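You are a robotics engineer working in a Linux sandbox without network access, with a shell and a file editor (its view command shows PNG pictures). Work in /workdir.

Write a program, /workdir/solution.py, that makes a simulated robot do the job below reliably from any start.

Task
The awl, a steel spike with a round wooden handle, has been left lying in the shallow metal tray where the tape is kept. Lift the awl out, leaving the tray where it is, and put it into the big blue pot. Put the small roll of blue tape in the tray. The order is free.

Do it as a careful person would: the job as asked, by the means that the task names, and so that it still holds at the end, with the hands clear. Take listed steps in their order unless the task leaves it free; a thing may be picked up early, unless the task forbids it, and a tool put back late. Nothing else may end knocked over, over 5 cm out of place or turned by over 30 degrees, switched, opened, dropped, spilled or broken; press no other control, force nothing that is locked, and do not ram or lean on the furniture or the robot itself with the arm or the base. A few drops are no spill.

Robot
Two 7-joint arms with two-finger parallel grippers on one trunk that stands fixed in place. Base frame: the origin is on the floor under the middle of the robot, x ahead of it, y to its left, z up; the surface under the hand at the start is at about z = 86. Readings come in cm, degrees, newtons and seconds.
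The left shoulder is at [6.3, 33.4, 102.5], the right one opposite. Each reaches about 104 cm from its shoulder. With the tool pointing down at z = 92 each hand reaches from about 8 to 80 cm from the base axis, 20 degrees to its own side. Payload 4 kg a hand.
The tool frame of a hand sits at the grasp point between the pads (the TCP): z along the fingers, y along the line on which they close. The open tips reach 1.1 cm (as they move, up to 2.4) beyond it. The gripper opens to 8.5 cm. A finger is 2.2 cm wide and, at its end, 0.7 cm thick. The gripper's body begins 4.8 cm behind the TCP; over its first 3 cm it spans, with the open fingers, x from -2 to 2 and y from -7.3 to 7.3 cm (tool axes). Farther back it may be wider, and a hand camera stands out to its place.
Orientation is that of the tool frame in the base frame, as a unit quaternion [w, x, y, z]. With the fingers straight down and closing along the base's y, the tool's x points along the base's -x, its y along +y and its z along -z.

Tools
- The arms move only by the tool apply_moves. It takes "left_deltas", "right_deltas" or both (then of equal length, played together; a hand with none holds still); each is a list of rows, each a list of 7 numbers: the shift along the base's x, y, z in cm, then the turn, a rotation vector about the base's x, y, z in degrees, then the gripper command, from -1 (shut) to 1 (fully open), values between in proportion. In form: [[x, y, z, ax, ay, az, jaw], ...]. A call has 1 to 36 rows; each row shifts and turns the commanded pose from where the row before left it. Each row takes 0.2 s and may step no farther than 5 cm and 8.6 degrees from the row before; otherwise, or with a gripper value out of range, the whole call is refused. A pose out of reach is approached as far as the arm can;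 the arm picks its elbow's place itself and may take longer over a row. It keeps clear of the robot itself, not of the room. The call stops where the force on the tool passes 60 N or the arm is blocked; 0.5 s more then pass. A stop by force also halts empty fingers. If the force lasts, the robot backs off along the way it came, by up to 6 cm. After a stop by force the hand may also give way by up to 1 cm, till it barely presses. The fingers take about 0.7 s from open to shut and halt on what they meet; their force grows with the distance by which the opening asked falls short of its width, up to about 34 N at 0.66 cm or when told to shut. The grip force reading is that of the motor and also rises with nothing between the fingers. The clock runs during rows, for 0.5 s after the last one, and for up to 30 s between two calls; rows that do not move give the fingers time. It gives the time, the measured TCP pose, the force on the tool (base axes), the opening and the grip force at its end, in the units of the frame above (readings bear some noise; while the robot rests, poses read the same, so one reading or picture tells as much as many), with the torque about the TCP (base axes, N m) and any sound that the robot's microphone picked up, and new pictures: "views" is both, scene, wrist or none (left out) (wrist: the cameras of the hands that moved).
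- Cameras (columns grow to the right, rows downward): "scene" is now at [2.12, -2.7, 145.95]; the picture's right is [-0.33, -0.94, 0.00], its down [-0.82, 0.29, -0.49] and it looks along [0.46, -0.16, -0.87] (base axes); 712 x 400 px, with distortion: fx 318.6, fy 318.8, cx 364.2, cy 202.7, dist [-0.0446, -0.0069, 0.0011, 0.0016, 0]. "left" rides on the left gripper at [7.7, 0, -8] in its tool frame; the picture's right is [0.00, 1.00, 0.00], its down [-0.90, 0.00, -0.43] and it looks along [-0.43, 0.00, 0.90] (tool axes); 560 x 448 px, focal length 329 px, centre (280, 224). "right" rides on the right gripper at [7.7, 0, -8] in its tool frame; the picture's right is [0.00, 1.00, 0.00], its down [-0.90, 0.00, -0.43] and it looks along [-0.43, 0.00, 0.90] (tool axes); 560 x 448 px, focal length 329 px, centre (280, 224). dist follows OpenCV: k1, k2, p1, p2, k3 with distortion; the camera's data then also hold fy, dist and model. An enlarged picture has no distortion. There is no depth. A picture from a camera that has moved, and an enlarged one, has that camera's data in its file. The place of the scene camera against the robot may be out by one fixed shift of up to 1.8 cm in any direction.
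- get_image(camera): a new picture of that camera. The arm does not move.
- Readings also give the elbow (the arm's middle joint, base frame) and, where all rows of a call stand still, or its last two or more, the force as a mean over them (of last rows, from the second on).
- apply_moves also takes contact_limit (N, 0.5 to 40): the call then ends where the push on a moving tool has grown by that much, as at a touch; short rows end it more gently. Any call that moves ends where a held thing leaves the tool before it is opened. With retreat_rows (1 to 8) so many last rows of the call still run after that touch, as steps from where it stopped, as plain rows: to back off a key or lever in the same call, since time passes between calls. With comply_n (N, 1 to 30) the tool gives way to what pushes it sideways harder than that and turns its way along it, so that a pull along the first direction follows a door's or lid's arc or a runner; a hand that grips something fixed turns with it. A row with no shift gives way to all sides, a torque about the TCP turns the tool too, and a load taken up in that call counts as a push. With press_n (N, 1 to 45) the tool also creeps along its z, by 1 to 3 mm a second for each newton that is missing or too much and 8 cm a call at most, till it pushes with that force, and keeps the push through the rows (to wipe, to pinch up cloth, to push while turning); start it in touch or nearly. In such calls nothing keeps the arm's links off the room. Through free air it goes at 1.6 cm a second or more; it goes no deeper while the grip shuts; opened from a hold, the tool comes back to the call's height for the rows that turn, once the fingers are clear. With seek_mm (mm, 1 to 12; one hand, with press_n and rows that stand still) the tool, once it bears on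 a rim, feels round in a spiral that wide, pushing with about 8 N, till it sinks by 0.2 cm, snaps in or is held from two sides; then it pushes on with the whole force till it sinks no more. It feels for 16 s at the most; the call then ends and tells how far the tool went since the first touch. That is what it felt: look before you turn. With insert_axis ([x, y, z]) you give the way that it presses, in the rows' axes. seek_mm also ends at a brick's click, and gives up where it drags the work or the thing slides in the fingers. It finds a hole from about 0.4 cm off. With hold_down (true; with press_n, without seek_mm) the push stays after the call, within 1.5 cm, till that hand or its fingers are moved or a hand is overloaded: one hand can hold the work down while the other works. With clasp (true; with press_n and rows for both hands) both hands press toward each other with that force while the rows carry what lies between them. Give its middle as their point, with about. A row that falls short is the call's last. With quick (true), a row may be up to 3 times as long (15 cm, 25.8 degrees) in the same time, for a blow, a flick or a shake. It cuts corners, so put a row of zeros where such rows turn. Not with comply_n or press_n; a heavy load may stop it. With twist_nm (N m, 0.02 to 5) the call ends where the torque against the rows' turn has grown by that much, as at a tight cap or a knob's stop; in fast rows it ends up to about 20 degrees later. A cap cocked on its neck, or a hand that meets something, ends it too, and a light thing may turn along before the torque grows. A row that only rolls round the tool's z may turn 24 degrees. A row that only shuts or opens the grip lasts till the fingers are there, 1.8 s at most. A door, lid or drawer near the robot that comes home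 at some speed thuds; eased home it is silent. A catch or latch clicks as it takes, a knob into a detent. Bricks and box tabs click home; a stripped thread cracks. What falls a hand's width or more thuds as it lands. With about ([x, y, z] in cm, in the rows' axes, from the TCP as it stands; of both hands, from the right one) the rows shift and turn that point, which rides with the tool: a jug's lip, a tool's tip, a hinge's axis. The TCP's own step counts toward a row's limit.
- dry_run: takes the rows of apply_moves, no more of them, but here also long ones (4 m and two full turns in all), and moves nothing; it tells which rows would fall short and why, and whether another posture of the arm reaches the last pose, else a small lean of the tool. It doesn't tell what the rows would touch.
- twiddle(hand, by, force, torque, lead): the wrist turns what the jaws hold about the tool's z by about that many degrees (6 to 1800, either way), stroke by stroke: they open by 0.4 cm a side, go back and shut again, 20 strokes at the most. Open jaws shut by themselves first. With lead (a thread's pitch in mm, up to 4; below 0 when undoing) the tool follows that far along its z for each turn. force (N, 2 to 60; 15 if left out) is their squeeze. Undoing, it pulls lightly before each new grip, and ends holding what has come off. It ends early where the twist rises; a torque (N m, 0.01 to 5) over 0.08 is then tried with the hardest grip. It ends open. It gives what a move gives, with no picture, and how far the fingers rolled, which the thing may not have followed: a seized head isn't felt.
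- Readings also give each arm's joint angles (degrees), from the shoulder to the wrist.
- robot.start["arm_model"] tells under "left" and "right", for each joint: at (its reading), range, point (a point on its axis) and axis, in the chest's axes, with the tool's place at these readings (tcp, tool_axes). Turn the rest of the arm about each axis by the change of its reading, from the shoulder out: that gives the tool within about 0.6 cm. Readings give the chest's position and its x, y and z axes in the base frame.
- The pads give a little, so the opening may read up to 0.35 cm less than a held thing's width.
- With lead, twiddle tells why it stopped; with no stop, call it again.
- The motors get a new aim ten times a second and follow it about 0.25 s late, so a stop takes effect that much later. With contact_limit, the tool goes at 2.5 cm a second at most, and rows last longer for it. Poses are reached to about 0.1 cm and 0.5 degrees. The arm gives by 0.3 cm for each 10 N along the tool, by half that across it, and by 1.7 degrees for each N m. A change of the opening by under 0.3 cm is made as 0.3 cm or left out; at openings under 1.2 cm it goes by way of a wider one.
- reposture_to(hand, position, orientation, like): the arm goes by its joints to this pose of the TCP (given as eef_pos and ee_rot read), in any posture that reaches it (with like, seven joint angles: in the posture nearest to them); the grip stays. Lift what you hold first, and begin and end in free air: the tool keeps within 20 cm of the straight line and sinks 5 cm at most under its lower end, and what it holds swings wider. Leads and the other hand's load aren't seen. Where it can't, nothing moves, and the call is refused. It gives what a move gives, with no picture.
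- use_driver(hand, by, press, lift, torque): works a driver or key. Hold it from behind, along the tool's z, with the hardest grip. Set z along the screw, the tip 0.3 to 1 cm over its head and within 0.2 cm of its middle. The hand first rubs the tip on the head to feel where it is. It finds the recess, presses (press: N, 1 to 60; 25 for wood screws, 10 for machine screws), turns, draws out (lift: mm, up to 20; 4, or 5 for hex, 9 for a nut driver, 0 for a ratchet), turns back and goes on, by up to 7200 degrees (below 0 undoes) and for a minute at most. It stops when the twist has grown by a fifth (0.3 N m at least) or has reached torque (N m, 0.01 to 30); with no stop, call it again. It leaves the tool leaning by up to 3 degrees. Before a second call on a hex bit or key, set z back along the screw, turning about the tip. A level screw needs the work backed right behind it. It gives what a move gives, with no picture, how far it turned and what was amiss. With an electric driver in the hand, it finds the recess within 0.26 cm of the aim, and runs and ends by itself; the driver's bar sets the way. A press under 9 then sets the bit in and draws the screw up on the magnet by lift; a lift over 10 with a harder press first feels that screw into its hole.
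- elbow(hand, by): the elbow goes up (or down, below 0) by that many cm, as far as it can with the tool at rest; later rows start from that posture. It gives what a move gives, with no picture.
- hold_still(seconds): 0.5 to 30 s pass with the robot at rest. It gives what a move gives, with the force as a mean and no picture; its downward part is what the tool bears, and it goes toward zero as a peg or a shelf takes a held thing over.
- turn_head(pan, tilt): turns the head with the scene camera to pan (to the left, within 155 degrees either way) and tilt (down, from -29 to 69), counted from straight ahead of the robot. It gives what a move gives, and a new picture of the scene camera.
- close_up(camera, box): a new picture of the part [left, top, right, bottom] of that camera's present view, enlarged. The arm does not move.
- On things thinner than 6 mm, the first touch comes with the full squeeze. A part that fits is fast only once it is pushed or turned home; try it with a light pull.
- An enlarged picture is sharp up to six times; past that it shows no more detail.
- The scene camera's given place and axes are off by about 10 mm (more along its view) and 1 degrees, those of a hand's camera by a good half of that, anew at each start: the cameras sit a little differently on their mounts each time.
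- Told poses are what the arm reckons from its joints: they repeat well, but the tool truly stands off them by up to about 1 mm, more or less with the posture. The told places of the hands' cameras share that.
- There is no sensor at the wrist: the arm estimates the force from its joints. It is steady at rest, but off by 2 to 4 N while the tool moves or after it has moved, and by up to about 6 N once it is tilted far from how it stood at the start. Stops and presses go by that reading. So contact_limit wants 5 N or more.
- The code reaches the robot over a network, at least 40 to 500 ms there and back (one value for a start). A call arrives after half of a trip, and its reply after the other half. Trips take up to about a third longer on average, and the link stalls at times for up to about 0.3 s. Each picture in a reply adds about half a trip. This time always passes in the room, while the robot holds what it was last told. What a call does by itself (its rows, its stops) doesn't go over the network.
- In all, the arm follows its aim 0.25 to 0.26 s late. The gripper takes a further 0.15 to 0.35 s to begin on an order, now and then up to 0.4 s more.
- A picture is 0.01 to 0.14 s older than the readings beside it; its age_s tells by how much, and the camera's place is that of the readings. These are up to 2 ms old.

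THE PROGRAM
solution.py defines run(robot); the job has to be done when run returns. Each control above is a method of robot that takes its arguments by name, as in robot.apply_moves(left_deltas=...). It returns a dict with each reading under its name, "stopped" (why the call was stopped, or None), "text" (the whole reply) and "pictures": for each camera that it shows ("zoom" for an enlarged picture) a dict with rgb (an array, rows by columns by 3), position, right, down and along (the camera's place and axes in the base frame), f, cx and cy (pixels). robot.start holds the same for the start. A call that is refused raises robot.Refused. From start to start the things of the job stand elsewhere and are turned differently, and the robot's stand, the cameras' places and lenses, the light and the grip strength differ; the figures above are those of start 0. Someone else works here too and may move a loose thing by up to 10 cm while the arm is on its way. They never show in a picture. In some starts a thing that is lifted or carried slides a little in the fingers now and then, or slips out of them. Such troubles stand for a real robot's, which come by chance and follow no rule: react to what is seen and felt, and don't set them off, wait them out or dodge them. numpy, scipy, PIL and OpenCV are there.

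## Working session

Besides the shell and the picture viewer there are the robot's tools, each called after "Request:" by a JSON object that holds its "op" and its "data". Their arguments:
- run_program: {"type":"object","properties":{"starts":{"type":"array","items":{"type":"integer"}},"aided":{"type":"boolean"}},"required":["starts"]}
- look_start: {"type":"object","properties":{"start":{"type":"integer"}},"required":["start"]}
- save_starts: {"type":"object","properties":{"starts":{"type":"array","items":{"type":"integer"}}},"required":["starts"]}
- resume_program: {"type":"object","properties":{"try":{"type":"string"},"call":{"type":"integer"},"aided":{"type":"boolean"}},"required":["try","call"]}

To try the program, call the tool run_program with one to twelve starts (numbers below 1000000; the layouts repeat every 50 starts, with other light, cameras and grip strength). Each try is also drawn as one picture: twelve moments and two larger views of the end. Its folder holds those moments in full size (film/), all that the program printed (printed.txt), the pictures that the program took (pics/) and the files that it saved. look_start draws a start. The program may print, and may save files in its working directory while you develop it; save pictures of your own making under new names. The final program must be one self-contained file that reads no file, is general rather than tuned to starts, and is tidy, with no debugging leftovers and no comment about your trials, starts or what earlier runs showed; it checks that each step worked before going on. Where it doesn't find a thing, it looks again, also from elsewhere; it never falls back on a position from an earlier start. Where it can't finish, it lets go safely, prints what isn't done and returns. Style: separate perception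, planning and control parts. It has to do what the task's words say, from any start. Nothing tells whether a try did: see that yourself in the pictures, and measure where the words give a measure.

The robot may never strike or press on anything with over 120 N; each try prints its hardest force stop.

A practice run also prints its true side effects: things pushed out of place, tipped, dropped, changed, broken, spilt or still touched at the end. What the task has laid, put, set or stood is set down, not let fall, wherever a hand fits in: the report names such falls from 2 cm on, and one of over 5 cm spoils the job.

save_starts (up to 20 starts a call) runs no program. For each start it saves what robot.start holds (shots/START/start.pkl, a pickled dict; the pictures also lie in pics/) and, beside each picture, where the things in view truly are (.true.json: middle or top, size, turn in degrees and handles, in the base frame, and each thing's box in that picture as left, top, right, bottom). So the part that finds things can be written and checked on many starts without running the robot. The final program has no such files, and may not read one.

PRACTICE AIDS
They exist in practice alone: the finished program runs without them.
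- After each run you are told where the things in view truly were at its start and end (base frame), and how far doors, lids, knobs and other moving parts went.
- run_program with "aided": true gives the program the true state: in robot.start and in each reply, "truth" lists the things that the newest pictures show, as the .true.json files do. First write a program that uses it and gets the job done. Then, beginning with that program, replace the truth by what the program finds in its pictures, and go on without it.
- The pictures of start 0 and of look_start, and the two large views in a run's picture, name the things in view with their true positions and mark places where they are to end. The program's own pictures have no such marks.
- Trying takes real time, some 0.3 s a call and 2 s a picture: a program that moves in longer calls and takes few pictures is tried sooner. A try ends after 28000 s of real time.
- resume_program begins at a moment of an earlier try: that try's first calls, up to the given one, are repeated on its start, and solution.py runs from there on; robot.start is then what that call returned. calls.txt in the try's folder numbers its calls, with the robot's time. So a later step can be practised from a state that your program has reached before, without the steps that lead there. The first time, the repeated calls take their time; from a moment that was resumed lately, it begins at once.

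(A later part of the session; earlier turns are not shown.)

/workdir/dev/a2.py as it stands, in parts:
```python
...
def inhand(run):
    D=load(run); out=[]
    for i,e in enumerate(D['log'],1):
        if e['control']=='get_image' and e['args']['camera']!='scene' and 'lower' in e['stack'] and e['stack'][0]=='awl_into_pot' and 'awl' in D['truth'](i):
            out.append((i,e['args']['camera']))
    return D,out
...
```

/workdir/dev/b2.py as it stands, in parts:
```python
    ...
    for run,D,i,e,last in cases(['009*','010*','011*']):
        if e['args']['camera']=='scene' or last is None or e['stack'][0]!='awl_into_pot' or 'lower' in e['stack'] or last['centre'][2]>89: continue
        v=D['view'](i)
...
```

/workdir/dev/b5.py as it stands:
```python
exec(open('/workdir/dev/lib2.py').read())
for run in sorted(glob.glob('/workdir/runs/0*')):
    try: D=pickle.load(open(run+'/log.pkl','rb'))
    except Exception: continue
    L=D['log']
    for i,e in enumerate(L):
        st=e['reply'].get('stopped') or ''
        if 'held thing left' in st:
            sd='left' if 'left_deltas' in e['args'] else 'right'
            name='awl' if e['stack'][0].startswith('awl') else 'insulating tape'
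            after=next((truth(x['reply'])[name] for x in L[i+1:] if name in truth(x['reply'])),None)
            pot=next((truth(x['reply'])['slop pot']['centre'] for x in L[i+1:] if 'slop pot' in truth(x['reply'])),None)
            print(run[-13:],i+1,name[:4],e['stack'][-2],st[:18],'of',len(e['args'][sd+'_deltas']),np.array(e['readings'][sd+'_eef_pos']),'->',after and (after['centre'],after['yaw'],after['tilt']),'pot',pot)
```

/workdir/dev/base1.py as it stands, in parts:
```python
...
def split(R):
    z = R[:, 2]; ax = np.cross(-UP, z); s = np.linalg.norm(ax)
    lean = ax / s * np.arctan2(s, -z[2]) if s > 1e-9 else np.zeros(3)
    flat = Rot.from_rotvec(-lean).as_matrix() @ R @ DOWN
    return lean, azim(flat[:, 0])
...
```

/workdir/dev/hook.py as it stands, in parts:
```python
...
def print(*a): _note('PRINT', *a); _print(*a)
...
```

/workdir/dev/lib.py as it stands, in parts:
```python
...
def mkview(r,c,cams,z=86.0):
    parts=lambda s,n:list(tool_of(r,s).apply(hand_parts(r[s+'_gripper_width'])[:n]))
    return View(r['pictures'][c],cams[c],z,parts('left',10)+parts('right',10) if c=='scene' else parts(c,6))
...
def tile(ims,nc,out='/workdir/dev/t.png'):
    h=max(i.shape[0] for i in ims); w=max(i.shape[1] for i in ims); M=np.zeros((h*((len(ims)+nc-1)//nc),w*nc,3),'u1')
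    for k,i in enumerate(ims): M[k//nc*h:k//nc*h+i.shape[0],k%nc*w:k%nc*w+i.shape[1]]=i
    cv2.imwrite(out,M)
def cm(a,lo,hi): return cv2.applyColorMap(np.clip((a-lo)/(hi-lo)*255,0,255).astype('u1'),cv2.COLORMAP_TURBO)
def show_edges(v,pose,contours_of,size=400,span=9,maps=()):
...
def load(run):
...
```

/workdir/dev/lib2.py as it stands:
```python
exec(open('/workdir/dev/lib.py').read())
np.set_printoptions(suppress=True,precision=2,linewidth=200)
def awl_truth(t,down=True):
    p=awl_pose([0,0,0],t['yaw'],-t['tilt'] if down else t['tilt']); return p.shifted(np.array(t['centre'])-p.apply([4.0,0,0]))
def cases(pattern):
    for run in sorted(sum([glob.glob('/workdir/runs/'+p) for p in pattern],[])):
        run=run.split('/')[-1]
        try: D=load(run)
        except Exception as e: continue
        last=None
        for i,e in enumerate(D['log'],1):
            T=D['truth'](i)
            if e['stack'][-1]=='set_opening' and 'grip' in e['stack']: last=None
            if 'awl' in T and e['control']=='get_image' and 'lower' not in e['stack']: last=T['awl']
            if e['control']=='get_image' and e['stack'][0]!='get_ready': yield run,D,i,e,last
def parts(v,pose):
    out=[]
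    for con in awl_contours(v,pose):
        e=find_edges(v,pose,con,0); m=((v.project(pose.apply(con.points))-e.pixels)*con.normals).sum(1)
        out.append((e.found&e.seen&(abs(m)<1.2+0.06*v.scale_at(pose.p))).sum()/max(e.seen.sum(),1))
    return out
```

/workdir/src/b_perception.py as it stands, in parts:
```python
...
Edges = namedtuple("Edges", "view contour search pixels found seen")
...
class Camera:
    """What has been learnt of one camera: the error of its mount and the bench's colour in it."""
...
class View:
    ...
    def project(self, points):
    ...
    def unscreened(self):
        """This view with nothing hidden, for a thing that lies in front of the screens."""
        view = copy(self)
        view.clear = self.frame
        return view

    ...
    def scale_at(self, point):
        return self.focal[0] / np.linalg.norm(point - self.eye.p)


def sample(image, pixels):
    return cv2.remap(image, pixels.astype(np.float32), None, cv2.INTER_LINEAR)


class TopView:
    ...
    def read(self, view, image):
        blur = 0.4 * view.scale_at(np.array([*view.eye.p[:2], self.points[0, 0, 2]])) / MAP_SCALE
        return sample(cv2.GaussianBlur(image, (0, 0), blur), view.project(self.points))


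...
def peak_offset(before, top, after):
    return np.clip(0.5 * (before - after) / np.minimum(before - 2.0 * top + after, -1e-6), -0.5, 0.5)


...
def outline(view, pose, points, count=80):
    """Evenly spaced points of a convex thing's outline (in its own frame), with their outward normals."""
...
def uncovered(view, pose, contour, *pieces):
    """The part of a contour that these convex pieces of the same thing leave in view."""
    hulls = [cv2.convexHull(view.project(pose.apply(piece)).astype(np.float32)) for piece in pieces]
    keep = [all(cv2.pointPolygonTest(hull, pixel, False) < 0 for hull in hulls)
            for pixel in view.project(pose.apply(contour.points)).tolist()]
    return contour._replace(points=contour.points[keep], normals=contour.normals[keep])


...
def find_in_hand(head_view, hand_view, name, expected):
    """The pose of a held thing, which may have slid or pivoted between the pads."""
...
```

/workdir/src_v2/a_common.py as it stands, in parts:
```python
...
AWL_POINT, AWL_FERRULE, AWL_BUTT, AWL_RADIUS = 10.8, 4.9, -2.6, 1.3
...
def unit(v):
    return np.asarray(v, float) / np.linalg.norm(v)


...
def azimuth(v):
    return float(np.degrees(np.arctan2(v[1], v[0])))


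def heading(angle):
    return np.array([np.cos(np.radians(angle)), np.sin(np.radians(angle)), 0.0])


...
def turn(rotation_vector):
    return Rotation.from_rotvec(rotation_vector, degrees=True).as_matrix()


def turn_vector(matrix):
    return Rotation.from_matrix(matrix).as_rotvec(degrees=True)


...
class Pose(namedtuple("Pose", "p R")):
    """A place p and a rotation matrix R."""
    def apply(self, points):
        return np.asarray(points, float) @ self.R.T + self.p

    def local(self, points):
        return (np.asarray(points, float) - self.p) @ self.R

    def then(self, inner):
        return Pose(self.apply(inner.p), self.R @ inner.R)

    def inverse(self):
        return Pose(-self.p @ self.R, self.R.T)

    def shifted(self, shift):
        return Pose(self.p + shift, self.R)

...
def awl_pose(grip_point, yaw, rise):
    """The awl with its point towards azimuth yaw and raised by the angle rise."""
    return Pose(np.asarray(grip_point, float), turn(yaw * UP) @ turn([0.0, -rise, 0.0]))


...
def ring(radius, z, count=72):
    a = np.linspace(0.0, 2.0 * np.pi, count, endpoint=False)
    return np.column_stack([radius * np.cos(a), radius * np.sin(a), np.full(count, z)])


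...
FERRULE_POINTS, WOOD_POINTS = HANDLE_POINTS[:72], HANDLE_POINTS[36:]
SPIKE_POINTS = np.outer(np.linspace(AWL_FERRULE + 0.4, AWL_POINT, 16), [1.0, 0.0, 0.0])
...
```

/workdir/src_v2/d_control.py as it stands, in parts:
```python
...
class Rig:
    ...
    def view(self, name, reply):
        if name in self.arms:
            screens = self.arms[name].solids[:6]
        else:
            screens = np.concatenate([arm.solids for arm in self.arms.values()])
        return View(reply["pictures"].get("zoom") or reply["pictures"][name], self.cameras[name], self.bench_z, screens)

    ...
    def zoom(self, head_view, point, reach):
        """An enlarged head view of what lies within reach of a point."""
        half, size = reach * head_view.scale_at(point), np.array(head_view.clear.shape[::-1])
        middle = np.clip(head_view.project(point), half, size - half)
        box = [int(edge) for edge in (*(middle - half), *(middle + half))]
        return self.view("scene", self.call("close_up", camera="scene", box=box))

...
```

```bash
cd /workdir && sed -i "s#runs/0\*#runs/0[01][0189]_*#; s#    L=D\['log'\]#    if not isinstance(D,dict): continue\n    L=D['log']#" dev/b5.py && python3 dev/b5.py
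```

```text
s/009_start10 31 awl take stopped in row 4 ( of 4 [39.47  6.42 94.09] -> ([39.2, 0.5, 88.2], -93.0, 8) pot [37.4, -18.4, 91.0]
s/009_start10 52 awl set_down stopped in row 1 ( of 17 [39.11  5.05 93.96] -> ([38.8, -0.2, 88.3], -89.0, 7) pot [37.4, -18.4, 91.0]
s/009_start15 33 awl set_down stopped in row 19  of 29 [ 33.48 -17.12 100.61] -> ([33.8, -3.1, 86.8], 91.0, 154) pot [30.5, -35.0, 91.0]
s/009_start15 99 awl set_down stopped in row 15  of 26 [ 31.22 -26.37  97.38] -> ([31.3, -19.3, 86.8], 90.0, 132) pot [28.8, -40.8, 91.0]
s/009_start17 64 insu set_down stopped in row 12  of 18 [31.46 16.36 93.1 ] -> ([29.6, 21.6, 86.9], 65.0, 0) pot [32.8, -35.5, 91.0]
s/011_start22 33 awl set_down stopped in row 1 ( of 27 [44.02  1.46 94.21] -> ([45.4, -5.0, 88.3], -89.0, 52) pot [48.8, -39.9, 91.0]
s/011_start24 33 awl set_down stopped in row 12  of 28 [39.2  -9.96 97.55] -> ([41.7, -16.0, 86.8], -109.0, 159) pot [39.0, -38.8, 91.0]
s/011_start27 72 insu take stopped in row 4 ( of 4 [41.25 19.22 92.77] -> ([41.0, 19.6, 86.9], -73.0, 0) pot [38.2, -19.1, 91.0]
```

```bash
cd /workdir && python3 dev/show.py 012_start55 38 90 | grep -v "look scene$\|look right$\|find pot\|find tray\|find tape" | cut -c1-200
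```

```text
40 apply_mov search_awl>look_down_at>bring_up>travel>move>_dropping t73.6 r [ 35.  -12.7 109. ] w8.48 F[0 0 0] q[  7   8 -32  91   4  83  46] 
41 look right [awl [38.0, -9.9, 86.8] 43.0 91] [pot [39.7, -35.4, 91.0] -155.0 0] [tape [34.9, 12.2, 86.9] -165.0 0] [tray [39.2, 1.0, 87.1] -83.0 0]
       find awl 1 ([34.91, -12.65, 87.6], 'x', [0.71, 0.7, 0.04], 's0.94 v1.00') 1.3s
43 apply_mov take>hover>bring_up>travel>move>_dropping t79.1 r [ 34.8 -12.7 103. ] w8.48 F[ 0  0 -1] q[ 12   9 -27 101   5  71   4] 
       find awl 2 ([34.94, -12.65, 87.51], 'x', [0.73, 0.68, -0.0], 's0.95 v1.00') 0.0s
47 apply_mov take>hover>move>_dropping t84.0 r [ 34.9 -12.6  92.1] w4.99 F[-1 -1  0] q[ 13  14 -26 118   8  45   0] 
       find awl 2 ([34.92, -12.7, 87.42], 'x', [0.73, 0.68, -0.07], 's0.93 v1.00') 0.0s
50 apply_mov take>grip>move>_dropping t86.5 r [ 34.9 -12.8  91.6] w4.99 F[-1 -2  1] q[ 13  15 -26 118   8  44   0] 
51 apply_mov take>grip>feel_towards>_dropping t89.0 r [ 34.9 -12.8  88.5] w4.99 F[ 0 -2  0] q[ 15  18 -24 121  11  38  -3] 
52 apply_mov take>grip>set_opening>_dropping t91.1 r [ 34.9 -12.8  88.5] w2.55 F[ 0 -2  1] q[ 15  18 -24 121  11  38  -3] 
53 apply_mov take>move>_dropping t92.8 r [ 34.9 -12.8  93.4] w2.55 F[-2 -1  0] q[ 12  13 -26 117   7  47   1] 
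55 apply_mov set_down>move>_dropping t99.2 r [ 37.5 -37.5 109.4] w2.55 F[-2 -3 -2] q[  4  28 -16  80  28 116  27] 
56 look scene [awl [38.4, -36.4, 105.0] 46.0 93]
       in hand awl ([35.61, -39.46, 104.71], 'shift', [0.28, -0.1, -0.23], 'turn', [-0.0, 65.0, -0.0], 's0.71 v1.00')
59 apply_mov set_down>move>_dropping t102.5 r [ 37.5 -37.5 109.3] w2.55 F[-1 -3 -1] q[  4  28 -15  80  28 116  27] 
61 apply_mov set_down>move>_dropping t110.7 r [ 41.9 -31.6 110. ] w2.55 F[-1  0  0] q[  16    9   11   88    3   87 -125] 
62 look scene [awl [39.8, -35.2, 108.4] -120.0 98]
       in hand awl ([39.9, -34.85, 107.32], 'shift', [-0.12, 0.07, -0.36], 'turn', [-0.0, -47.0, 0.0], 's0.92 v1.00')
65 apply_mov set_down>move>_dropping t114.1 r [ 41.9 -31.5 109.9] w2.55 F[-1 -1  0] q[  16    9   11   88    3   87 -125] 
67 apply_mov set_down>move>_dropping t117.9 r [ 41.1 -32.9 109.8] w2.55 F[ 0 -1  2] q[ -2  -1  24 105 -30  75 -87] 
68 look scene [awl [39.8, -35.2, 106.0] -119.0 95]
       in hand awl ([39.83, -35.15, 106.41], 'shift', [-0.1, 0.01, 0.36], 'turn', [-0.0, -15.0, 1.0], 's0.86 v0.98')
71 apply_mov set_down>move>_dropping t121.4 r [ 41.1 -32.9 109.8] w2.55 F[ 0 -1  2] q[ -2  -1  24 105 -30  75 -87] 
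73 apply_mov set_down>move>_dropping t124.5 r [ 40.5 -32.5 109.4] w2.55 F[-1 -2  3] q[-10   8  29 106 -43  89 -57] 
74 look scene [awl [40.0, -34.0, 105.1] -106.0 95]
       in hand awl ([40.1, -33.6, 105.15], 'shift', [0.02, -0.04, -0.17], 'turn', [-0.0, 6.0, -0.0], 's0.77 v0.99')
77 apply_mov set_down>lower>move>_dropping t127.9 r [ 40.4 -32.5 109.3] w2.55 F[-1 -2  3] q[ -7   6  27 104 -38  86 -63] 
78 apply_mov set_down>lower>feel_towards>_dropping t133.7 r [ 40.4 -32.5  99.9] w2.55 F[ 0 -1  2] q[ -9  13  27 116 -43  74 -49] 
79 look scene [awl [39.9, -34.5, 95.8] -105.0 95]
       in hand awl ([39.88, -34.29, 95.96], 'shift', [0.04, 0.04, 0.15], 'turn', [-0.0, -1.0, -0.0], 's0.93 v0.99')
82 apply_mov set_down>lower>feel_towards>_dropping t138.5 r [ 40.2 -33.4  96.4] w2.55 F[-1 -1  2] q[-12  18  27 119 -46  72 -41] 
83 apply_mov set_down>release>set_opening>_dropping t140.4 r [ 40.2 -33.4  96.4] w3.56 F[-1 -2  3] q[-12  18  27 119 -46  72 -40] 
84 apply_mov set_down>move>_dropping t141.9 r [ 39.7 -35.2  98.7] w3.56 F[-1 -2  1] q[-14  16  28 115 -43  76 -42] 
85 apply_mov look_down_at>bring_up>travel>rise>move>_dropping t144.8 r [ 39.7 -35.2 103. ] w3.56 F[ 0 -2  0] q[  12    5   18  104   -2   71 -100] 
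87 apply_mov look_down_at>bring_up>travel>move>_dropping t151.1 r [ 39.7 -35.5 109. ] w8.53 F[ 0 -1  0] q[ 4  3  9 95 -1 81 52] 
88 look right [awl [39.7, -35.4, 91.1] -104.0 95] [pot [39.7, -35.5, 91.0] -155.0 0]
90 apply_mov survey>park>travel>move>_dropping t153.9 r [ 30.  -44.  114.1] w8.53 F[-1  0 -1] q[-4 -8 18 96  2 92 71] 
```

```bash
cd /workdir && python3 dev/show.py 012_start59 38 130 | grep -v "look scene$\|look right$\|find pot\|find tray\|find tape" | cut -c1-170
```

```text
40 apply_mov search_awl>look_down_at>bring_up>travel>move>_dropping t64.3 r [ 43.6  -6.2 109.1] w8.53 F[1 0 1] q[ 21  22 -22  72   8  87  44] 
41 look right [awl [47.4, -3.7, 87.6] 33.0 67] [pot [38.3, -22.6, 91.0] 75.0 0] [tape [23.9, 21.6, 86.9] 33.0 0] [tray [34.0, 0.0, 87.1] -90.0 0]
       find awl 1 ([43.89, -5.85, 87.32], 'x', [0.85, 0.52, -0.01], 's0.94 v1.00') 1.4s
43 apply_mov take>hover>bring_up>travel>move>_dropping t70.8 r [ 43.8  -5.8 102.9] w8.53 F[2 0 2] q[ 29  23 -10  81   4  77  -8] 
       find awl 2 ([43.79, -5.92, 86.99], 'x', [0.84, 0.54, 0.0], 's1.00 v0.99') 0.0s
47 apply_mov take>hover>move>_dropping t74.5 r [43.7 -6.  92.1] w5.05 F[1 0 1] q[ 29  25 -10  99   7  50  -9] 
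       find awl 2 ([43.73, -5.97, 86.96], 'x', [0.84, 0.54, 0.02], 's0.92 v0.95') 0.0s
50 apply_mov take>grip>move>_dropping t76.3 r [43.6 -6.1 91.5] w5.05 F[0 0 1] q[ 28  26 -10 100   6  50  -8] 
51 apply_mov take>grip>feel_towards>_dropping t78.7 r [43.7 -6.  88.6] w5.05 F[0 0 2] q[ 29  28 -10 102   7  45  -9] 
52 apply_mov take>grip>set_opening>_dropping t80.5 r [43.6 -6.  88.6] w2.57 F[0 1 2] q[ 29  28 -10 102   7  45 -10] 
53 apply_mov take>move>_dropping t82.1 r [43.7 -6.  93.4] w2.57 F[-1 -1  1] q[ 28  24 -10  98   6  53  -8] 
55 apply_mov set_down>move>_dropping t88.2 r [ 36.9 -24.9 109.5] w2.57 F[0 1 3] q[ 27  29 -11  77  24 117  24] 
56 look scene [awl [37.8, -23.3, 105.3] 60.0 75]
       in hand awl ([37.12, -24.61, 104.79], 'shift', [-0.11, -0.02, -0.63], 'turn', [-0.0, 9.0, -0.0], 's0.81 v0.95')
59 apply_mov set_down>move>_dropping t90.8 r [ 36.9 -24.9 109.3] w2.57 F[0 0 3] q[ 27  29 -11  78  24 117  24] 
61 apply_mov set_down>move>_dropping t93.3 r [ 37.  -24.8 109.9] w2.57 F[1 0 3] q[ 24  24 -12  78  21 113  26] 
62 look scene [awl [38.2, -22.7, 106.1] 60.0 72]
       in hand awl ([37.34, -24.24, 105.06], 'shift', [-0.04, -0.03, -0.25], 'turn', [0.0, 4.0, 0.0], 's0.76 v0.97')
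65 apply_mov set_down>lower>move>_dropping t95.9 r [ 37.1 -24.7 109.9] w2.57 F[-1  0  1] q[ 22  22 -12  79  19 110  27] 
66 apply_mov set_down>lower>feel_towards>_dropping t101.5 r [ 37.1 -24.6 100.5] w2.57 F[ 0 -1  4] q[ 23  26 -12  91  20  95  21] 
67 look scene [awl [38.8, -21.9, 97.9] 59.0 69]
       in hand awl ([38.02, -23.23, 96.61], 'shift', [-0.05, 0.01, -0.25], 'turn', [0.0, -19.0, -0.0], 's0.67 v0.94')
70 apply_mov set_down>move>_dropping t105.3 r [ 37.1 -24.6 109.9] w2.57 F[0 0 3] q[ 23  22 -12  79  20 110  26] 
72 apply_mov set_down>move>_dropping t108.4 r [ 37.8 -24.2 109.6] w2.57 F[-1 -1  3] q[ 32  31 -14  80  33 118  30] 
73 look scene [awl [38.4, -22.1, 106.0] 75.0 72]
       in hand awl ([38.05, -23.8, 106.21], 'shift', [-0.48, -0.24, -0.17], 'turn', [-0.0, -12.0, 3.0], 's0.70 v0.95')
76 apply_mov set_down>move>_dropping t111.0 r [ 37.8 -24.2 109.6] w2.57 F[-1  0  2] q[ 32  31 -14  80  33 117  30] 
78 apply_mov set_down>move>_dropping t116.7 r [33.7  0.2 94.7] w2.57 F[0 1 1] q[ 35  28 -25  92  15  68  22] 
79 look scene [awl [33.9, 4.3, 93.9] 87.0 67]
       in hand awl ([33.84, 3.94, 93.11], 'shift', [1.02, 0.18, 0.56], 'turn', [0.0, 4.0, -1.0], 's0.73 v0.92')
82 apply_mov set_down>move>_dropping t119.2 r [33.7  0.2 94.7] w2.57 F[0 1 1] q[ 35  28 -25  92  15  68  22] 
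84 apply_mov set_down>move>_dropping t120.7 r [33.9 -0.8 94. ] w2.57 F[ 1 -1  3] q[ 32  26 -26  97  14  62  26] 
85 look scene [awl [34.0, 3.4, 93.6] 88.0 66]
       in hand awl ([33.95, 3.24, 93.25], 'shift', [0.26, 0.01, 0.3], 'turn', [0.0, -3.0, -1.0], 's0.81 v0.92')
88 apply_mov set_down>lower>move>_dropping t123.3 r [33.9 -1.  94. ] w2.57 F[0 1 2] q[ 34  27 -26  95  16  65  25] 
89 apply_mov set_down>lower>feel_towards>_dropping t126.7 r [33.9 -1.1 89.1] w2.57 F[ 0 -1  3] q[ 35  31 -24 100  18  58  23] 
90 apply_mov set_down>release>set_opening>_dropping t128.4 r [33.9 -1.1 89.1] w3.56 F[ 1 -1  1] q[ 35  31 -24  99  18  58  23] 
91 apply_mov set_down>move>_dropping t129.6 r [33.9 -0.8 92.1] w3.56 F[2 0 0] q[ 35  29 -25  96  17  63  24] 
       PRINT Trying again: the awl had to be laid down for a better grip.
92 apply_mov park>travel>rise>move>_dropping t131.9 r [ 33.9  -0.7 103. ] w3.56 F[1 0 2] q[ 29  20 -28  88   9  74  32] 
94 apply_mov park>travel>move>_dropping t136.2 r [ 30.1 -44.  114. ] w8.49 F[ 2 -1  3] q[-11  -8  11  96   2  91  72] 
95 look scene [awl [34.0, 3.2, 88.1] 89.0 63]
97 apply_mov search_awl>look_down_at>bring_up>travel>move>_dropping t142.0 r [ 34.   -1.1 109. ] w8.49 F[0 0 2] q[ 28  18 -28  79   8  85  42] 
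       find awl 1 ([33.89, -0.96, 87.67], 'x', [0.02, 1.0, 0.07], 's0.94 v1.00') 1.2s
100 apply_mov take>hover>bring_up>travel>move>_dropping t146.1 r [ 33.8  -1.2 102.9] w8.49 F[ 0 -1  2] q[ 30  19 -26  89   9  75  31] 
       find awl 2 ([33.92, -0.96, 87.78], 'x', [0.02, 0.99, 0.12], 's0.94 v0.98') 0.0s
104 apply_mov take>hover>move>_dropping t149.6 r [33.9 -1.1 92.6] w3.75 F[1 1 0] q[ 20  21 -28 110   2  43  42] 
       find awl 2 ([33.95, -1.01, 87.86], 'x', [0.02, 0.98, 0.17], 's0.86 v0.97') 0.0s
107 apply_mov take>grip>move>_dropping t152.2 r [33.9 -1.3 92. ] w3.75 F[ 2 -1  2] q[ 20  21 -28 110   2  42  42] 
108 apply_mov take>grip>feel_towards>_dropping t154.6 r [33.9 -1.2 89. ] w3.72 F[ 0 -2  1] q[ 22  24 -26 113   4  36  40] 
109 apply_mov take>grip>set_opening>_dropping t156.4 r [33.9 -1.3 89. ] w2.57 F[ 0 -2  1] q[ 22  24 -26 113   4  36  40] 
110 apply_mov take>move>_dropping t158.8 r [34.  -1.3 93.7] w2.57 F[ 1 -1 -1] q[ 20  20 -28 109   2  44  42] 
112 apply_mov set_down>move>_dropping t165.4 r [ 38.2 -25.5 109.4] w2.57 F[1 1 1] q[ 30  22 -19  90  37 107  38] 
113 look scene [awl [38.3, -23.8, 104.9] 89.0 75]
       in hand awl ([38.21, -23.77, 105.23], 'shift', [0.28, -0.01, 0.05], 'turn', [0.0, -1.0, 0.0], 's0.75 v0.92')
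116 apply_mov set_down>lower>move>_dropping t167.9 r [ 38.4 -25.7 109.5] w2.57 F[0 2 2] q[ 30  22 -19  90  37 106  39] 
117 apply_mov set_down>lower>feel_towards>_dropping t173.5 r [ 38.4 -25.7 100. ] w2.57 F[1 1 2] q[ 30  29 -18  99  37  95  29] 
118 look scene [awl [38.3, -24.1, 95.5] 89.0 75]
       in hand awl ([38.3, -24.48, 95.47], 'shift', [-0.0, 0.05, -0.18], 'turn', [-0.0, 6.0, -0.0], 's0.80 v0.92')
121 apply_mov set_down>lower>feel_towards>_dropping t177.7 r [ 38.4 -24.8  96.8] w2.57 F[-1  0  3] q[ 28  29 -19 102  36  87  28] 
122 apply_mov set_down>release>set_opening>_dropping t179.3 r [ 38.4 -24.8  96.8] w3.56 F[-1  0  4] q[ 28  29 -19 102  36  87  28] 
123 apply_mov set_down>move>_dropping t180.5 r [ 38.5 -22.8  99. ] w3.56 F[1 0 1] q[ 30  29 -20  97  34  92  29] 
124 apply_mov look_down_at>bring_up>travel>rise>move>_dropping t183.3 r [ 38.4 -22.8 103.1] w3.56 F[1 0 0] q[  1   6 -18 103   2  71  70] 
126 apply_mov look_down_at>bring_up>travel>move>_dropping t185.2 r [ 38.3 -22.6 109. ] w8.53 F[1 0 2] q[  2   5 -17  94   2  82  48] 
127 look right [awl [38.4, -22.6, 91.2] 90.0 69] [pot [38.3, -22.5, 91.0] 75.0 0]
129 apply_mov survey>park>travel>move>_dropping t188.6 r [ 30. -44. 114.] w8.53 F[0 0 1] q[-17  -7   6  96   1  91  74] 
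```

```bash
cd /workdir && cat > dev/b6.py <<'EOF'
exec(open('/workdir/dev/lib2.py').read())
def true_hold(D,i,sd='right'):
    """true awl pose from bbox centre and yaw, assuming the awl lies in the plane between the pads"""
    T=None
    for k in (i,i+1,i+2):
        T=T or D['truth'](k).get('awl')
    tool=D['tool'](i,sd); return T,tool
ims=[]
for run,i in (('012_start55',56),('012_start55',74),('012_start59',56),('012_start59',67)):
    D=load(run); T,tool=true_hold(D,i)
    # find the hold from the grasp: awl lying before the grip
    g=max(k for k,e in enumerate(D['log'][:i],1) if 'grip' in e['stack'] and 'set_opening' in e['stack'])
    t0=next(D['truth'](k)['awl'] for k in range(g,0,-1) if 'awl' in D['truth'](k))
    rise=-6 if t0['centre'][2]<87 else 1
    P0=awl_pose(np.array(t0['centre'])-4.05*heading(t0['yaw']),t0['yaw'],rise); P0.p[2]=87.3
    hold=D['tool'](g,'right').inverse().then(P0); hold=hold.shifted([0,-hold.p[1],0]); P=tool.then(hold)
    print(run,i,hold.p,P.apply([4,0,0]),T['centre'])
    for k in (i+2,i+1):
        v=D['view'](k)
        if k==i+1: v=v.unscreened()
        ims+=show_edges(v,P,awl_contours,size=400,span=8 if k==i+2 else 5,maps=[cm(v.woodiness,-.6,.6)]); print('  ',parts(v,P))
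tile(ims,4)
EOF
python3 dev/b6.py
```

```text
012_start55 56 [0.09 0.   1.26] [ 38.36 -36.53 105.13] [38.4, -36.4, 105.0]
   [np.float64(0.631578947368421), np.float64(0.9285714285714286), np.float64(0.6666666666666666)]
   [np.float64(0.41379310344827586), np.float64(0.7142857142857143), np.float64(0.8571428571428571)]
012_start55 74 [0.09 0.   1.26] [ 40.04 -33.95 105.17] [40.0, -34.0, 105.1]
   [np.float64(0.0), np.float64(0.8), np.float64(0.8571428571428571)]
   [np.float64(0.603448275862069), np.float64(0.5), np.float64(0.5)]
012_start59 56 [0.29 0.   1.36] [ 37.72 -23.45 105.21] [37.8, -23.3, 105.3]
   [np.float64(0.42105263157894735), np.float64(0.5), np.float64(0.0)]
   [np.float64(0.631578947368421), np.float64(0.35714285714285715), np.float64(0.0)]
012_start59 67 [0.29 0.   1.36] [ 38.42 -22.37  96.76] [38.8, -21.9, 97.9]
   [np.float64(0.3333333333333333), np.float64(0.0), np.float64(0.0)]
   [np.float64(0.45614035087719296), np.float64(0.21428571428571427), np.float64(0.0)]
```

View /workdir/dev/t.png

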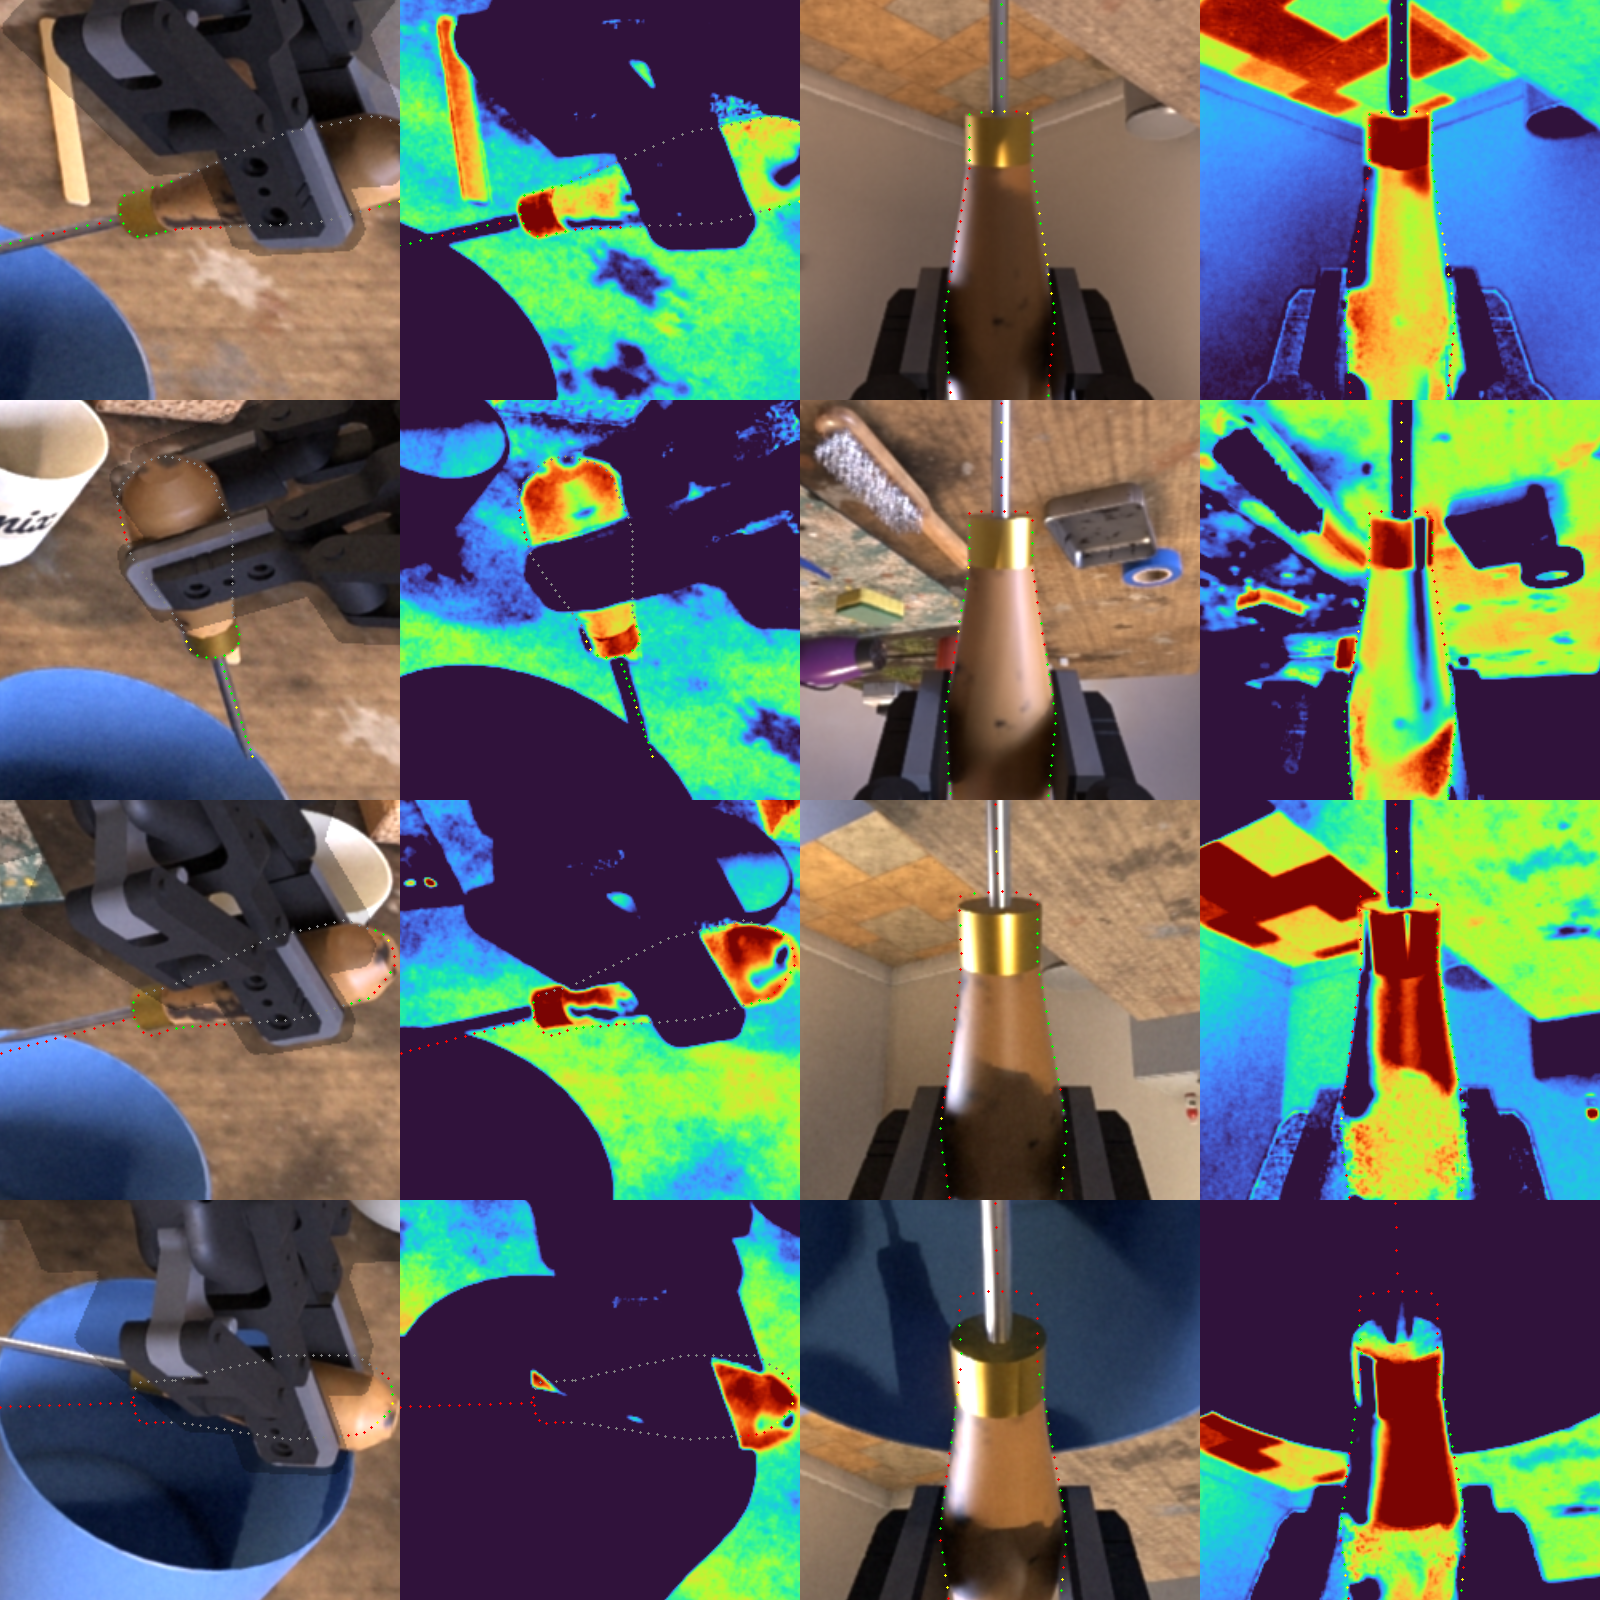

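```bash
cd /workdir && cat > dev/b7.py <<'EOF'
# build the in-hand test set
exec(open('/workdir/dev/lib2.py').read())
out=[]
for run in sorted(glob.glob('/workdir/runs/01[0-9]_*')):
    run=run.split('/')[-1]
    try: D=load(run)
    except Exception: continue
    for i,e in enumerate(D['log'],1):
        if e['control']!='close_up' or e['stack'][0]!='awl_into_pot': continue
        sd=D['log'][i-2]['args']['camera']
        T=None
        for k in (i-2,i-1,i): T=T or D['truth'](k).get('awl')
        if not T: continue
        g=max(k for k,x in enumerate(D['log'][:i],1) if 'grip' in x['stack'] and 'set_opening' in x['stack'])
        t0=next(D['truth'](k)['awl'] for k in range(g,0,-1) if 'awl' in D['truth'](k))
        n=[x for k,x in D['notes'] if k<=g and x.startswith('find awl') and 'None' not in x][-1]
        p,_,d=eval(n[n.index('('):n.rindex(')')+1])[:3]
        P0=awl_pose(p,azimuth(d),np.degrees(np.arcsin(d[2]))); P0.p[2]=87.3 if t0['centre'][2]<87.2 else 87.7 if t0['centre'][2]<88.5 else p[2]
        hold=D['tool'](g,sd).inverse().then(P0); hold=hold.shifted([0,-hold.p[1],0])
        r=[]
        for k in (i,i-1):
            x=D['log'][k-1]; rd=dict(x['readings']); pic=x['reply']['pictures']; rd['pictures']={'scene':pic['zoom']} if k==i else pic; r.append(rd)
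        out.append(dict(run=run,i=i,side=sd,r=r,cams={c:(v.mount,v.bench_colour) for c,v in D['cams'].items()},z=D['z'],expected=tuple(D['tool'](i,sd).then(hold)),truth=T))
pickle.dump(out,open('/workdir/dev/inhand.pkl','wb')); print(len(out))
EOF
python3 dev/b7.py
cat > dev/b8.py <<'EOF'
exec(open('/workdir/dev/lib2.py').read())
def inhand_set():
    for c in pickle.load(open('/workdir/dev/inhand.pkl','rb')):
        cams={}
        for k,(m,col) in c['cams'].items(): cams[k]=Camera(1.0); cams[k].mount=m; cams[k].bench_colour=col
        yield c,mkview(c['r'][0],'scene',cams,c['z']),mkview(c['r'][1],c['side'],cams,c['z']),Pose(*c['expected'])
def evaluate(perturb=((0,0),),show=0.45):
    E=[];S=[];t=time.time()
    for c,head,hand,exp in inhand_set():
        for slide,pivot in perturb:
            f=find_in_hand(head,hand,'awl',exp.then(Pose(np.array([slide,0,0.]),turn([0,pivot,0]))))
            e=np.linalg.norm(f.pose.apply([4,0,0])-c['truth']['centre']) if f else 9
            E.append(e); S.append(f.support if f else 0)
            if e>show: print('  ',c['run'],c['i'],slide,pivot,'err %.2f'%e,f and ('s%.2f'%f.support,turn_vector(exp.inverse().then(f.pose).R).round(),exp.local(f.pose.p)),'prior err %.2f'%np.linalg.norm(exp.apply([4,0,0])-c['truth']['centre']))
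    E=np.array(E); print('n',len(E),'err pct50/90/max',np.percentile(E,[50,90,100]),'bad',(E>show).sum(),'support pct 0/10/50',np.percentile(S,[0,10,50]),'%.1fs each'%((time.time()-t)/len(E)))
if __name__=='__main__' and len(sys.argv)>1: evaluate()
EOF
OMP_NUM_THREADS=1 python3 dev/b8.py x
```

```text
59
   011_start23 41 0 0 err 0.47 ('s0.82', array([0., 5., 1.]), array([-0.2 , -0.06, -0.02])) prior err 0.17
   012_start55 58 0 0 err 4.18 ('s0.71', array([-0., 62., -0.]), array([ 0.28, -0.11, -0.17])) prior err 0.31
   012_start59 58 0 0 err 1.12 ('s0.80', array([-0.,  4., -1.]), array([-0.17, -0.01, -0.91])) prior err 0.42
   012_start59 64 0 0 err 0.95 ('s0.69', array([ -0., -12.,   1.]), array([ 0.15, -0.05, -0.18])) prior err 0.37
   012_start59 75 0 0 err 0.88 ('s0.74', array([  0., -29.,  -0.]), array([ 0.05, -0.04, -0.45])) prior err 0.83
n 59 err pct50/90/max [0.19 0.34 4.18] bad 5 support pct 0/10/50 [0.69 0.78 0.9 ] 0.1s each
```

```bash
cd /workdir && cat > dev/b9.py <<'EOF'
exec(open('/workdir/dev/b8.py').read())
Contour = namedtuple("Contour", "points normals image contrast width")
def find_edges(view, pose, contour, reach):
    pixels = view.project(pose.apply(contour.points))
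    scale = min(view.scale_at(pose.p), 60.0)
    search, gap = max(3, round(reach * scale)), 2 + int((contour.width or 0.05) * scale)
    offsets = np.arange(-search - gap - 1, search + gap + 2)
    tracks = pixels[:, None] + offsets[:, None] * contour.normals[:, None]
    values, clear = sample(contour.image, tracks), sample(view.clear, tracks) > 0.99
    inner, middle, outer = values[:, :-2 * gap], values[:, gap:-gap], values[:, 2 * gap:]
    fall=(lambda a,b: np.linalg.norm(a-b,axis=2)) if values.ndim==3 else np.subtract
    strength = np.minimum(fall(middle,inner),fall(middle,outer)) if contour.width else fall(inner,outer)
    clear = clear[:, :-2 * gap] & clear[:, 2 * gap:]
    offsets = offsets[gap:-gap]
    peaks = (strength[:, 1:-1] >= strength[:, :-2]) & (strength[:, 1:-1] >= strength[:, 2:]) & clear[:, 1:-1]
    merit = peaks * np.minimum(strength[:, 1:-1], 4.0 * contour.contrast) / (1.0 + (offsets[1:-1] / search) ** 2)
    rows, best = np.arange(len(pixels)), merit.argmax(1) + 1
    shift = offsets[best] + peak_offset(*(strength[rows, best + k] for k in (-1, 0, 1)))
    found = (merit.max(1) > 0) & (strength[rows, best] > contour.contrast)
    return Edges(view, contour, search, pixels + shift[:, None] * contour.normals, found, clear[:, search + 1])
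def colours(view,k):
    if not hasattr(view,'col'):
        l=np.log(view.rgb/view.camera.bench_colour.astype('f')+0.06); m=l.mean(2,keepdims=True); view.col=(m+k*(l-m)).astype('f')
    return view.col
def variant(mode,width,contrast=0.25,k=2.0,nsp=1):
    def awl_contours(view, pose):
        along = np.diff(view.project(pose.apply(SPIKE_POINTS[[0, -1]])), axis=0)[0] + 1e-6
        across = np.tile(unit([along[1], -along[0]]), (len(SPIKE_POINTS), 1))
        spike = Contour(SPIKE_POINTS, across, view.greyness, 0.06, width)
        im,c=(view.woodiness,0.15) if mode=='wood' else (colours(view,k),contrast)
        if mode=='sides':
            cone=np.vstack([ring(r,x,24)[:,[2,0,1]] for x,r in ((AWL_FERRULE,0.2),(8.0,0.16),(AWL_POINT,0.03))])
            spike=Contour(*outline(view,pose,cone,40),im,c,0)
        wood = Contour(*outline(view, pose, WOOD_POINTS, 64), im,c, 0)
        ferrule = Contour(*outline(view, pose, FERRULE_POINTS, 20), im,c, 0)
        contours = [uncovered(view, pose, wood, FERRULE_POINTS), uncovered(view, pose, ferrule, WOOD_POINTS),
                    uncovered(view, pose, spike, FERRULE_POINTS, WOOD_POINTS)]
        return [contour for contour in contours if len(contour.points)]
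    return awl_contours
if __name__=='__main__':
  for a in (('wood',0.12),('wood',0.25),('col',0.25,0.25),('col',0.25,0.15),('sides',0,0.2)):
    print(a); awl_contours=variant(*a); evaluate()
EOF
OMP_NUM_THREADS=1 python3 dev/b9.py
```

```text
('wood', 0.12)
   011_start23 41 0 0 err 0.47 ('s0.82', array([0., 5., 1.]), array([-0.2 , -0.06, -0.02])) prior err 0.17
   012_start55 58 0 0 err 4.18 ('s0.71', array([-0., 62., -0.]), array([ 0.28, -0.11, -0.17])) prior err 0.31
   012_start59 58 0 0 err 1.12 ('s0.80', array([-0.,  4., -1.]), array([-0.17, -0.01, -0.91])) prior err 0.42
   012_start59 64 0 0 err 0.95 ('s0.69', array([ -0., -12.,   1.]), array([ 0.15, -0.05, -0.18])) prior err 0.37
   012_start59 75 0 0 err 0.88 ('s0.74', array([  0., -29.,  -0.]), array([ 0.05, -0.04, -0.45])) prior err 0.83
n 59 err pct50/90/max [0.19 0.34 4.18] bad 5 support pct 0/10/50 [0.69 0.78 0.9 ] 0.1s each
('wood', 0.25)
   011_start23 41 0 0 err 0.46 ('s0.85', array([0., 5., 1.]), array([-0.21, -0.06, -0.01])) prior err 0.17
   012_start55 58 0 0 err 0.96 ('s0.74', array([ 0., 11.,  0.]), array([-0.03, -0.04, -0.24])) prior err 0.31
   012_start59 58 0 0 err 1.20 ('s0.76', array([-0.,  5., -1.]), array([-0.18, -0.  , -0.94])) prior err 0.42
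   012_start59 64 0 0 err 1.57 ('s0.70', array([  0., -22.,  -1.]), array([-0.65, -0.16, -0.74])) prior err 0.37
   012_start59 75 0 0 err 1.27 ('s0.74', array([ -0., -33.,   0.]), array([-0.04, -0.08, -0.39])) prior err 0.83
n 59 err pct50/90/max [0.19 0.32 1.57] bad 5 support pct 0/10/50 [0.7  0.81 0.91] 0.1s each
('col', 0.25, 0.25)
   011_start22 57 0 0 err 1.50 ('s0.70', array([ 0., 45.,  0.]), array([ 0.17,  0.  , -0.37])) prior err 2.05
   011_start22 63 0 0 err 0.97 ('s0.76', array([ 0., 37.,  0.]), array([ 0.26,  0.07, -0.4 ])) prior err 2.07
   011_start22 68 0 0 err 1.20 ('s0.72', array([-0., 52., -0.]), array([ 0.84, -0.01,  0.25])) prior err 1.97
   012_start59 69 0 0 err 0.46 ('s0.85', array([ -0., -28.,   1.]), array([ 0.58, -0.08, -0.58])) prior err 0.85
   012_start59 75 0 0 err 0.83 ('s0.90', array([ -0., -28.,   0.]), array([ 0.17, -0.08, -0.35])) prior err 0.83
   012_start59 81 0 0 err 0.60 ('s0.88', array([  0., -26.,  -0.]), array([ 0.16, -0.03, -0.38])) prior err 0.89
   012_start59 115 0 0 err 0.48 ('s0.98', array([ 0.,  8., -0.]), array([ 0.27, -0.03, -0.15])) prior err 0.62
n 59 err pct50/90/max [0.16 0.46 1.5 ] bad 7 support pct 0/10/50 [0.7  0.87 0.95] 0.1s each
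('col', 0.25, 0.15)
   010_start12 41 0 0 err 1.69 ('s0.90', array([ 1., 23.,  3.]), array([0.01, 0.04, 0.23])) prior err 0.96
   011_start22 57 0 0 err 1.54 ('s0.80', array([ 0., 46.,  0.]), array([ 0.11, -0.05, -0.3 ])) prior err 2.05
   011_start22 63 0 0 err 1.06 ('s0.78', array([ 0., 39.,  0.]), array([ 0.26,  0.05, -0.39])) prior err 2.07
   011_start22 68 0 0 err 1.12 ('s0.86', array([ 0., 42.,  1.]), array([ 0.09,  0.  , -0.08])) prior err 1.97
   012_start59 69 0 0 err 0.45 ('s0.86', array([ -0., -29.,   1.]), array([ 0.6 , -0.08, -0.63])) prior err 0.85
   012_start59 75 0 0 err 0.72 ('s0.88', array([ -0., -27.,   0.]), array([ 0.1 , -0.06, -0.45])) prior err 0.83
   012_start59 81 0 0 err 0.84 ('s0.86', array([-0.,  2.,  2.]), array([-0.07, -0.14,  0.18])) prior err 0.89
   012_start59 87 0 0 err 0.65 ('s0.86', array([  0., -26.,  -1.]), array([ 0.14, -0.04, -0.33])) prior err 0.99
   012_start59 115 0 0 err 0.45 ('s0.95', array([ 0.,  8., -0.]), array([ 0.27, -0.03, -0.15])) prior err 0.62
n 59 err pct50/90/max [0.16 0.67 1.69] bad 9 support pct 0/10/50 [0.78 0.86 0.95] 0.1s each
('sides', 0, 0.2)
   011_start22 57 0 0 err 1.51 ('s0.77', array([ 0., 46.,  0.]), array([ 0.15, -0.02, -0.34])) prior err 2.05
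   011_start22 63 0 0 err 1.06 ('s0.81', array([ 0., 39.,  1.]), array([ 0.21,  0.04, -0.35])) prior err 2.07
   011_start22 68 0 0 err 0.62 ('s0.86', array([ 1., 34.,  4.]), array([-0.06, -0.06, -0.04])) prior err 1.97
   012_start55 76 0 0 err 0.46 ('s0.88', array([ 0.,  6., -0.]), array([-0.07, -0.01, -0.08])) prior err 0.24
n 59 err pct50/90/max [0.15 0.42 1.51] bad 4 support pct 0/10/50 [0.77 0.89 0.95] 0.2s each
```

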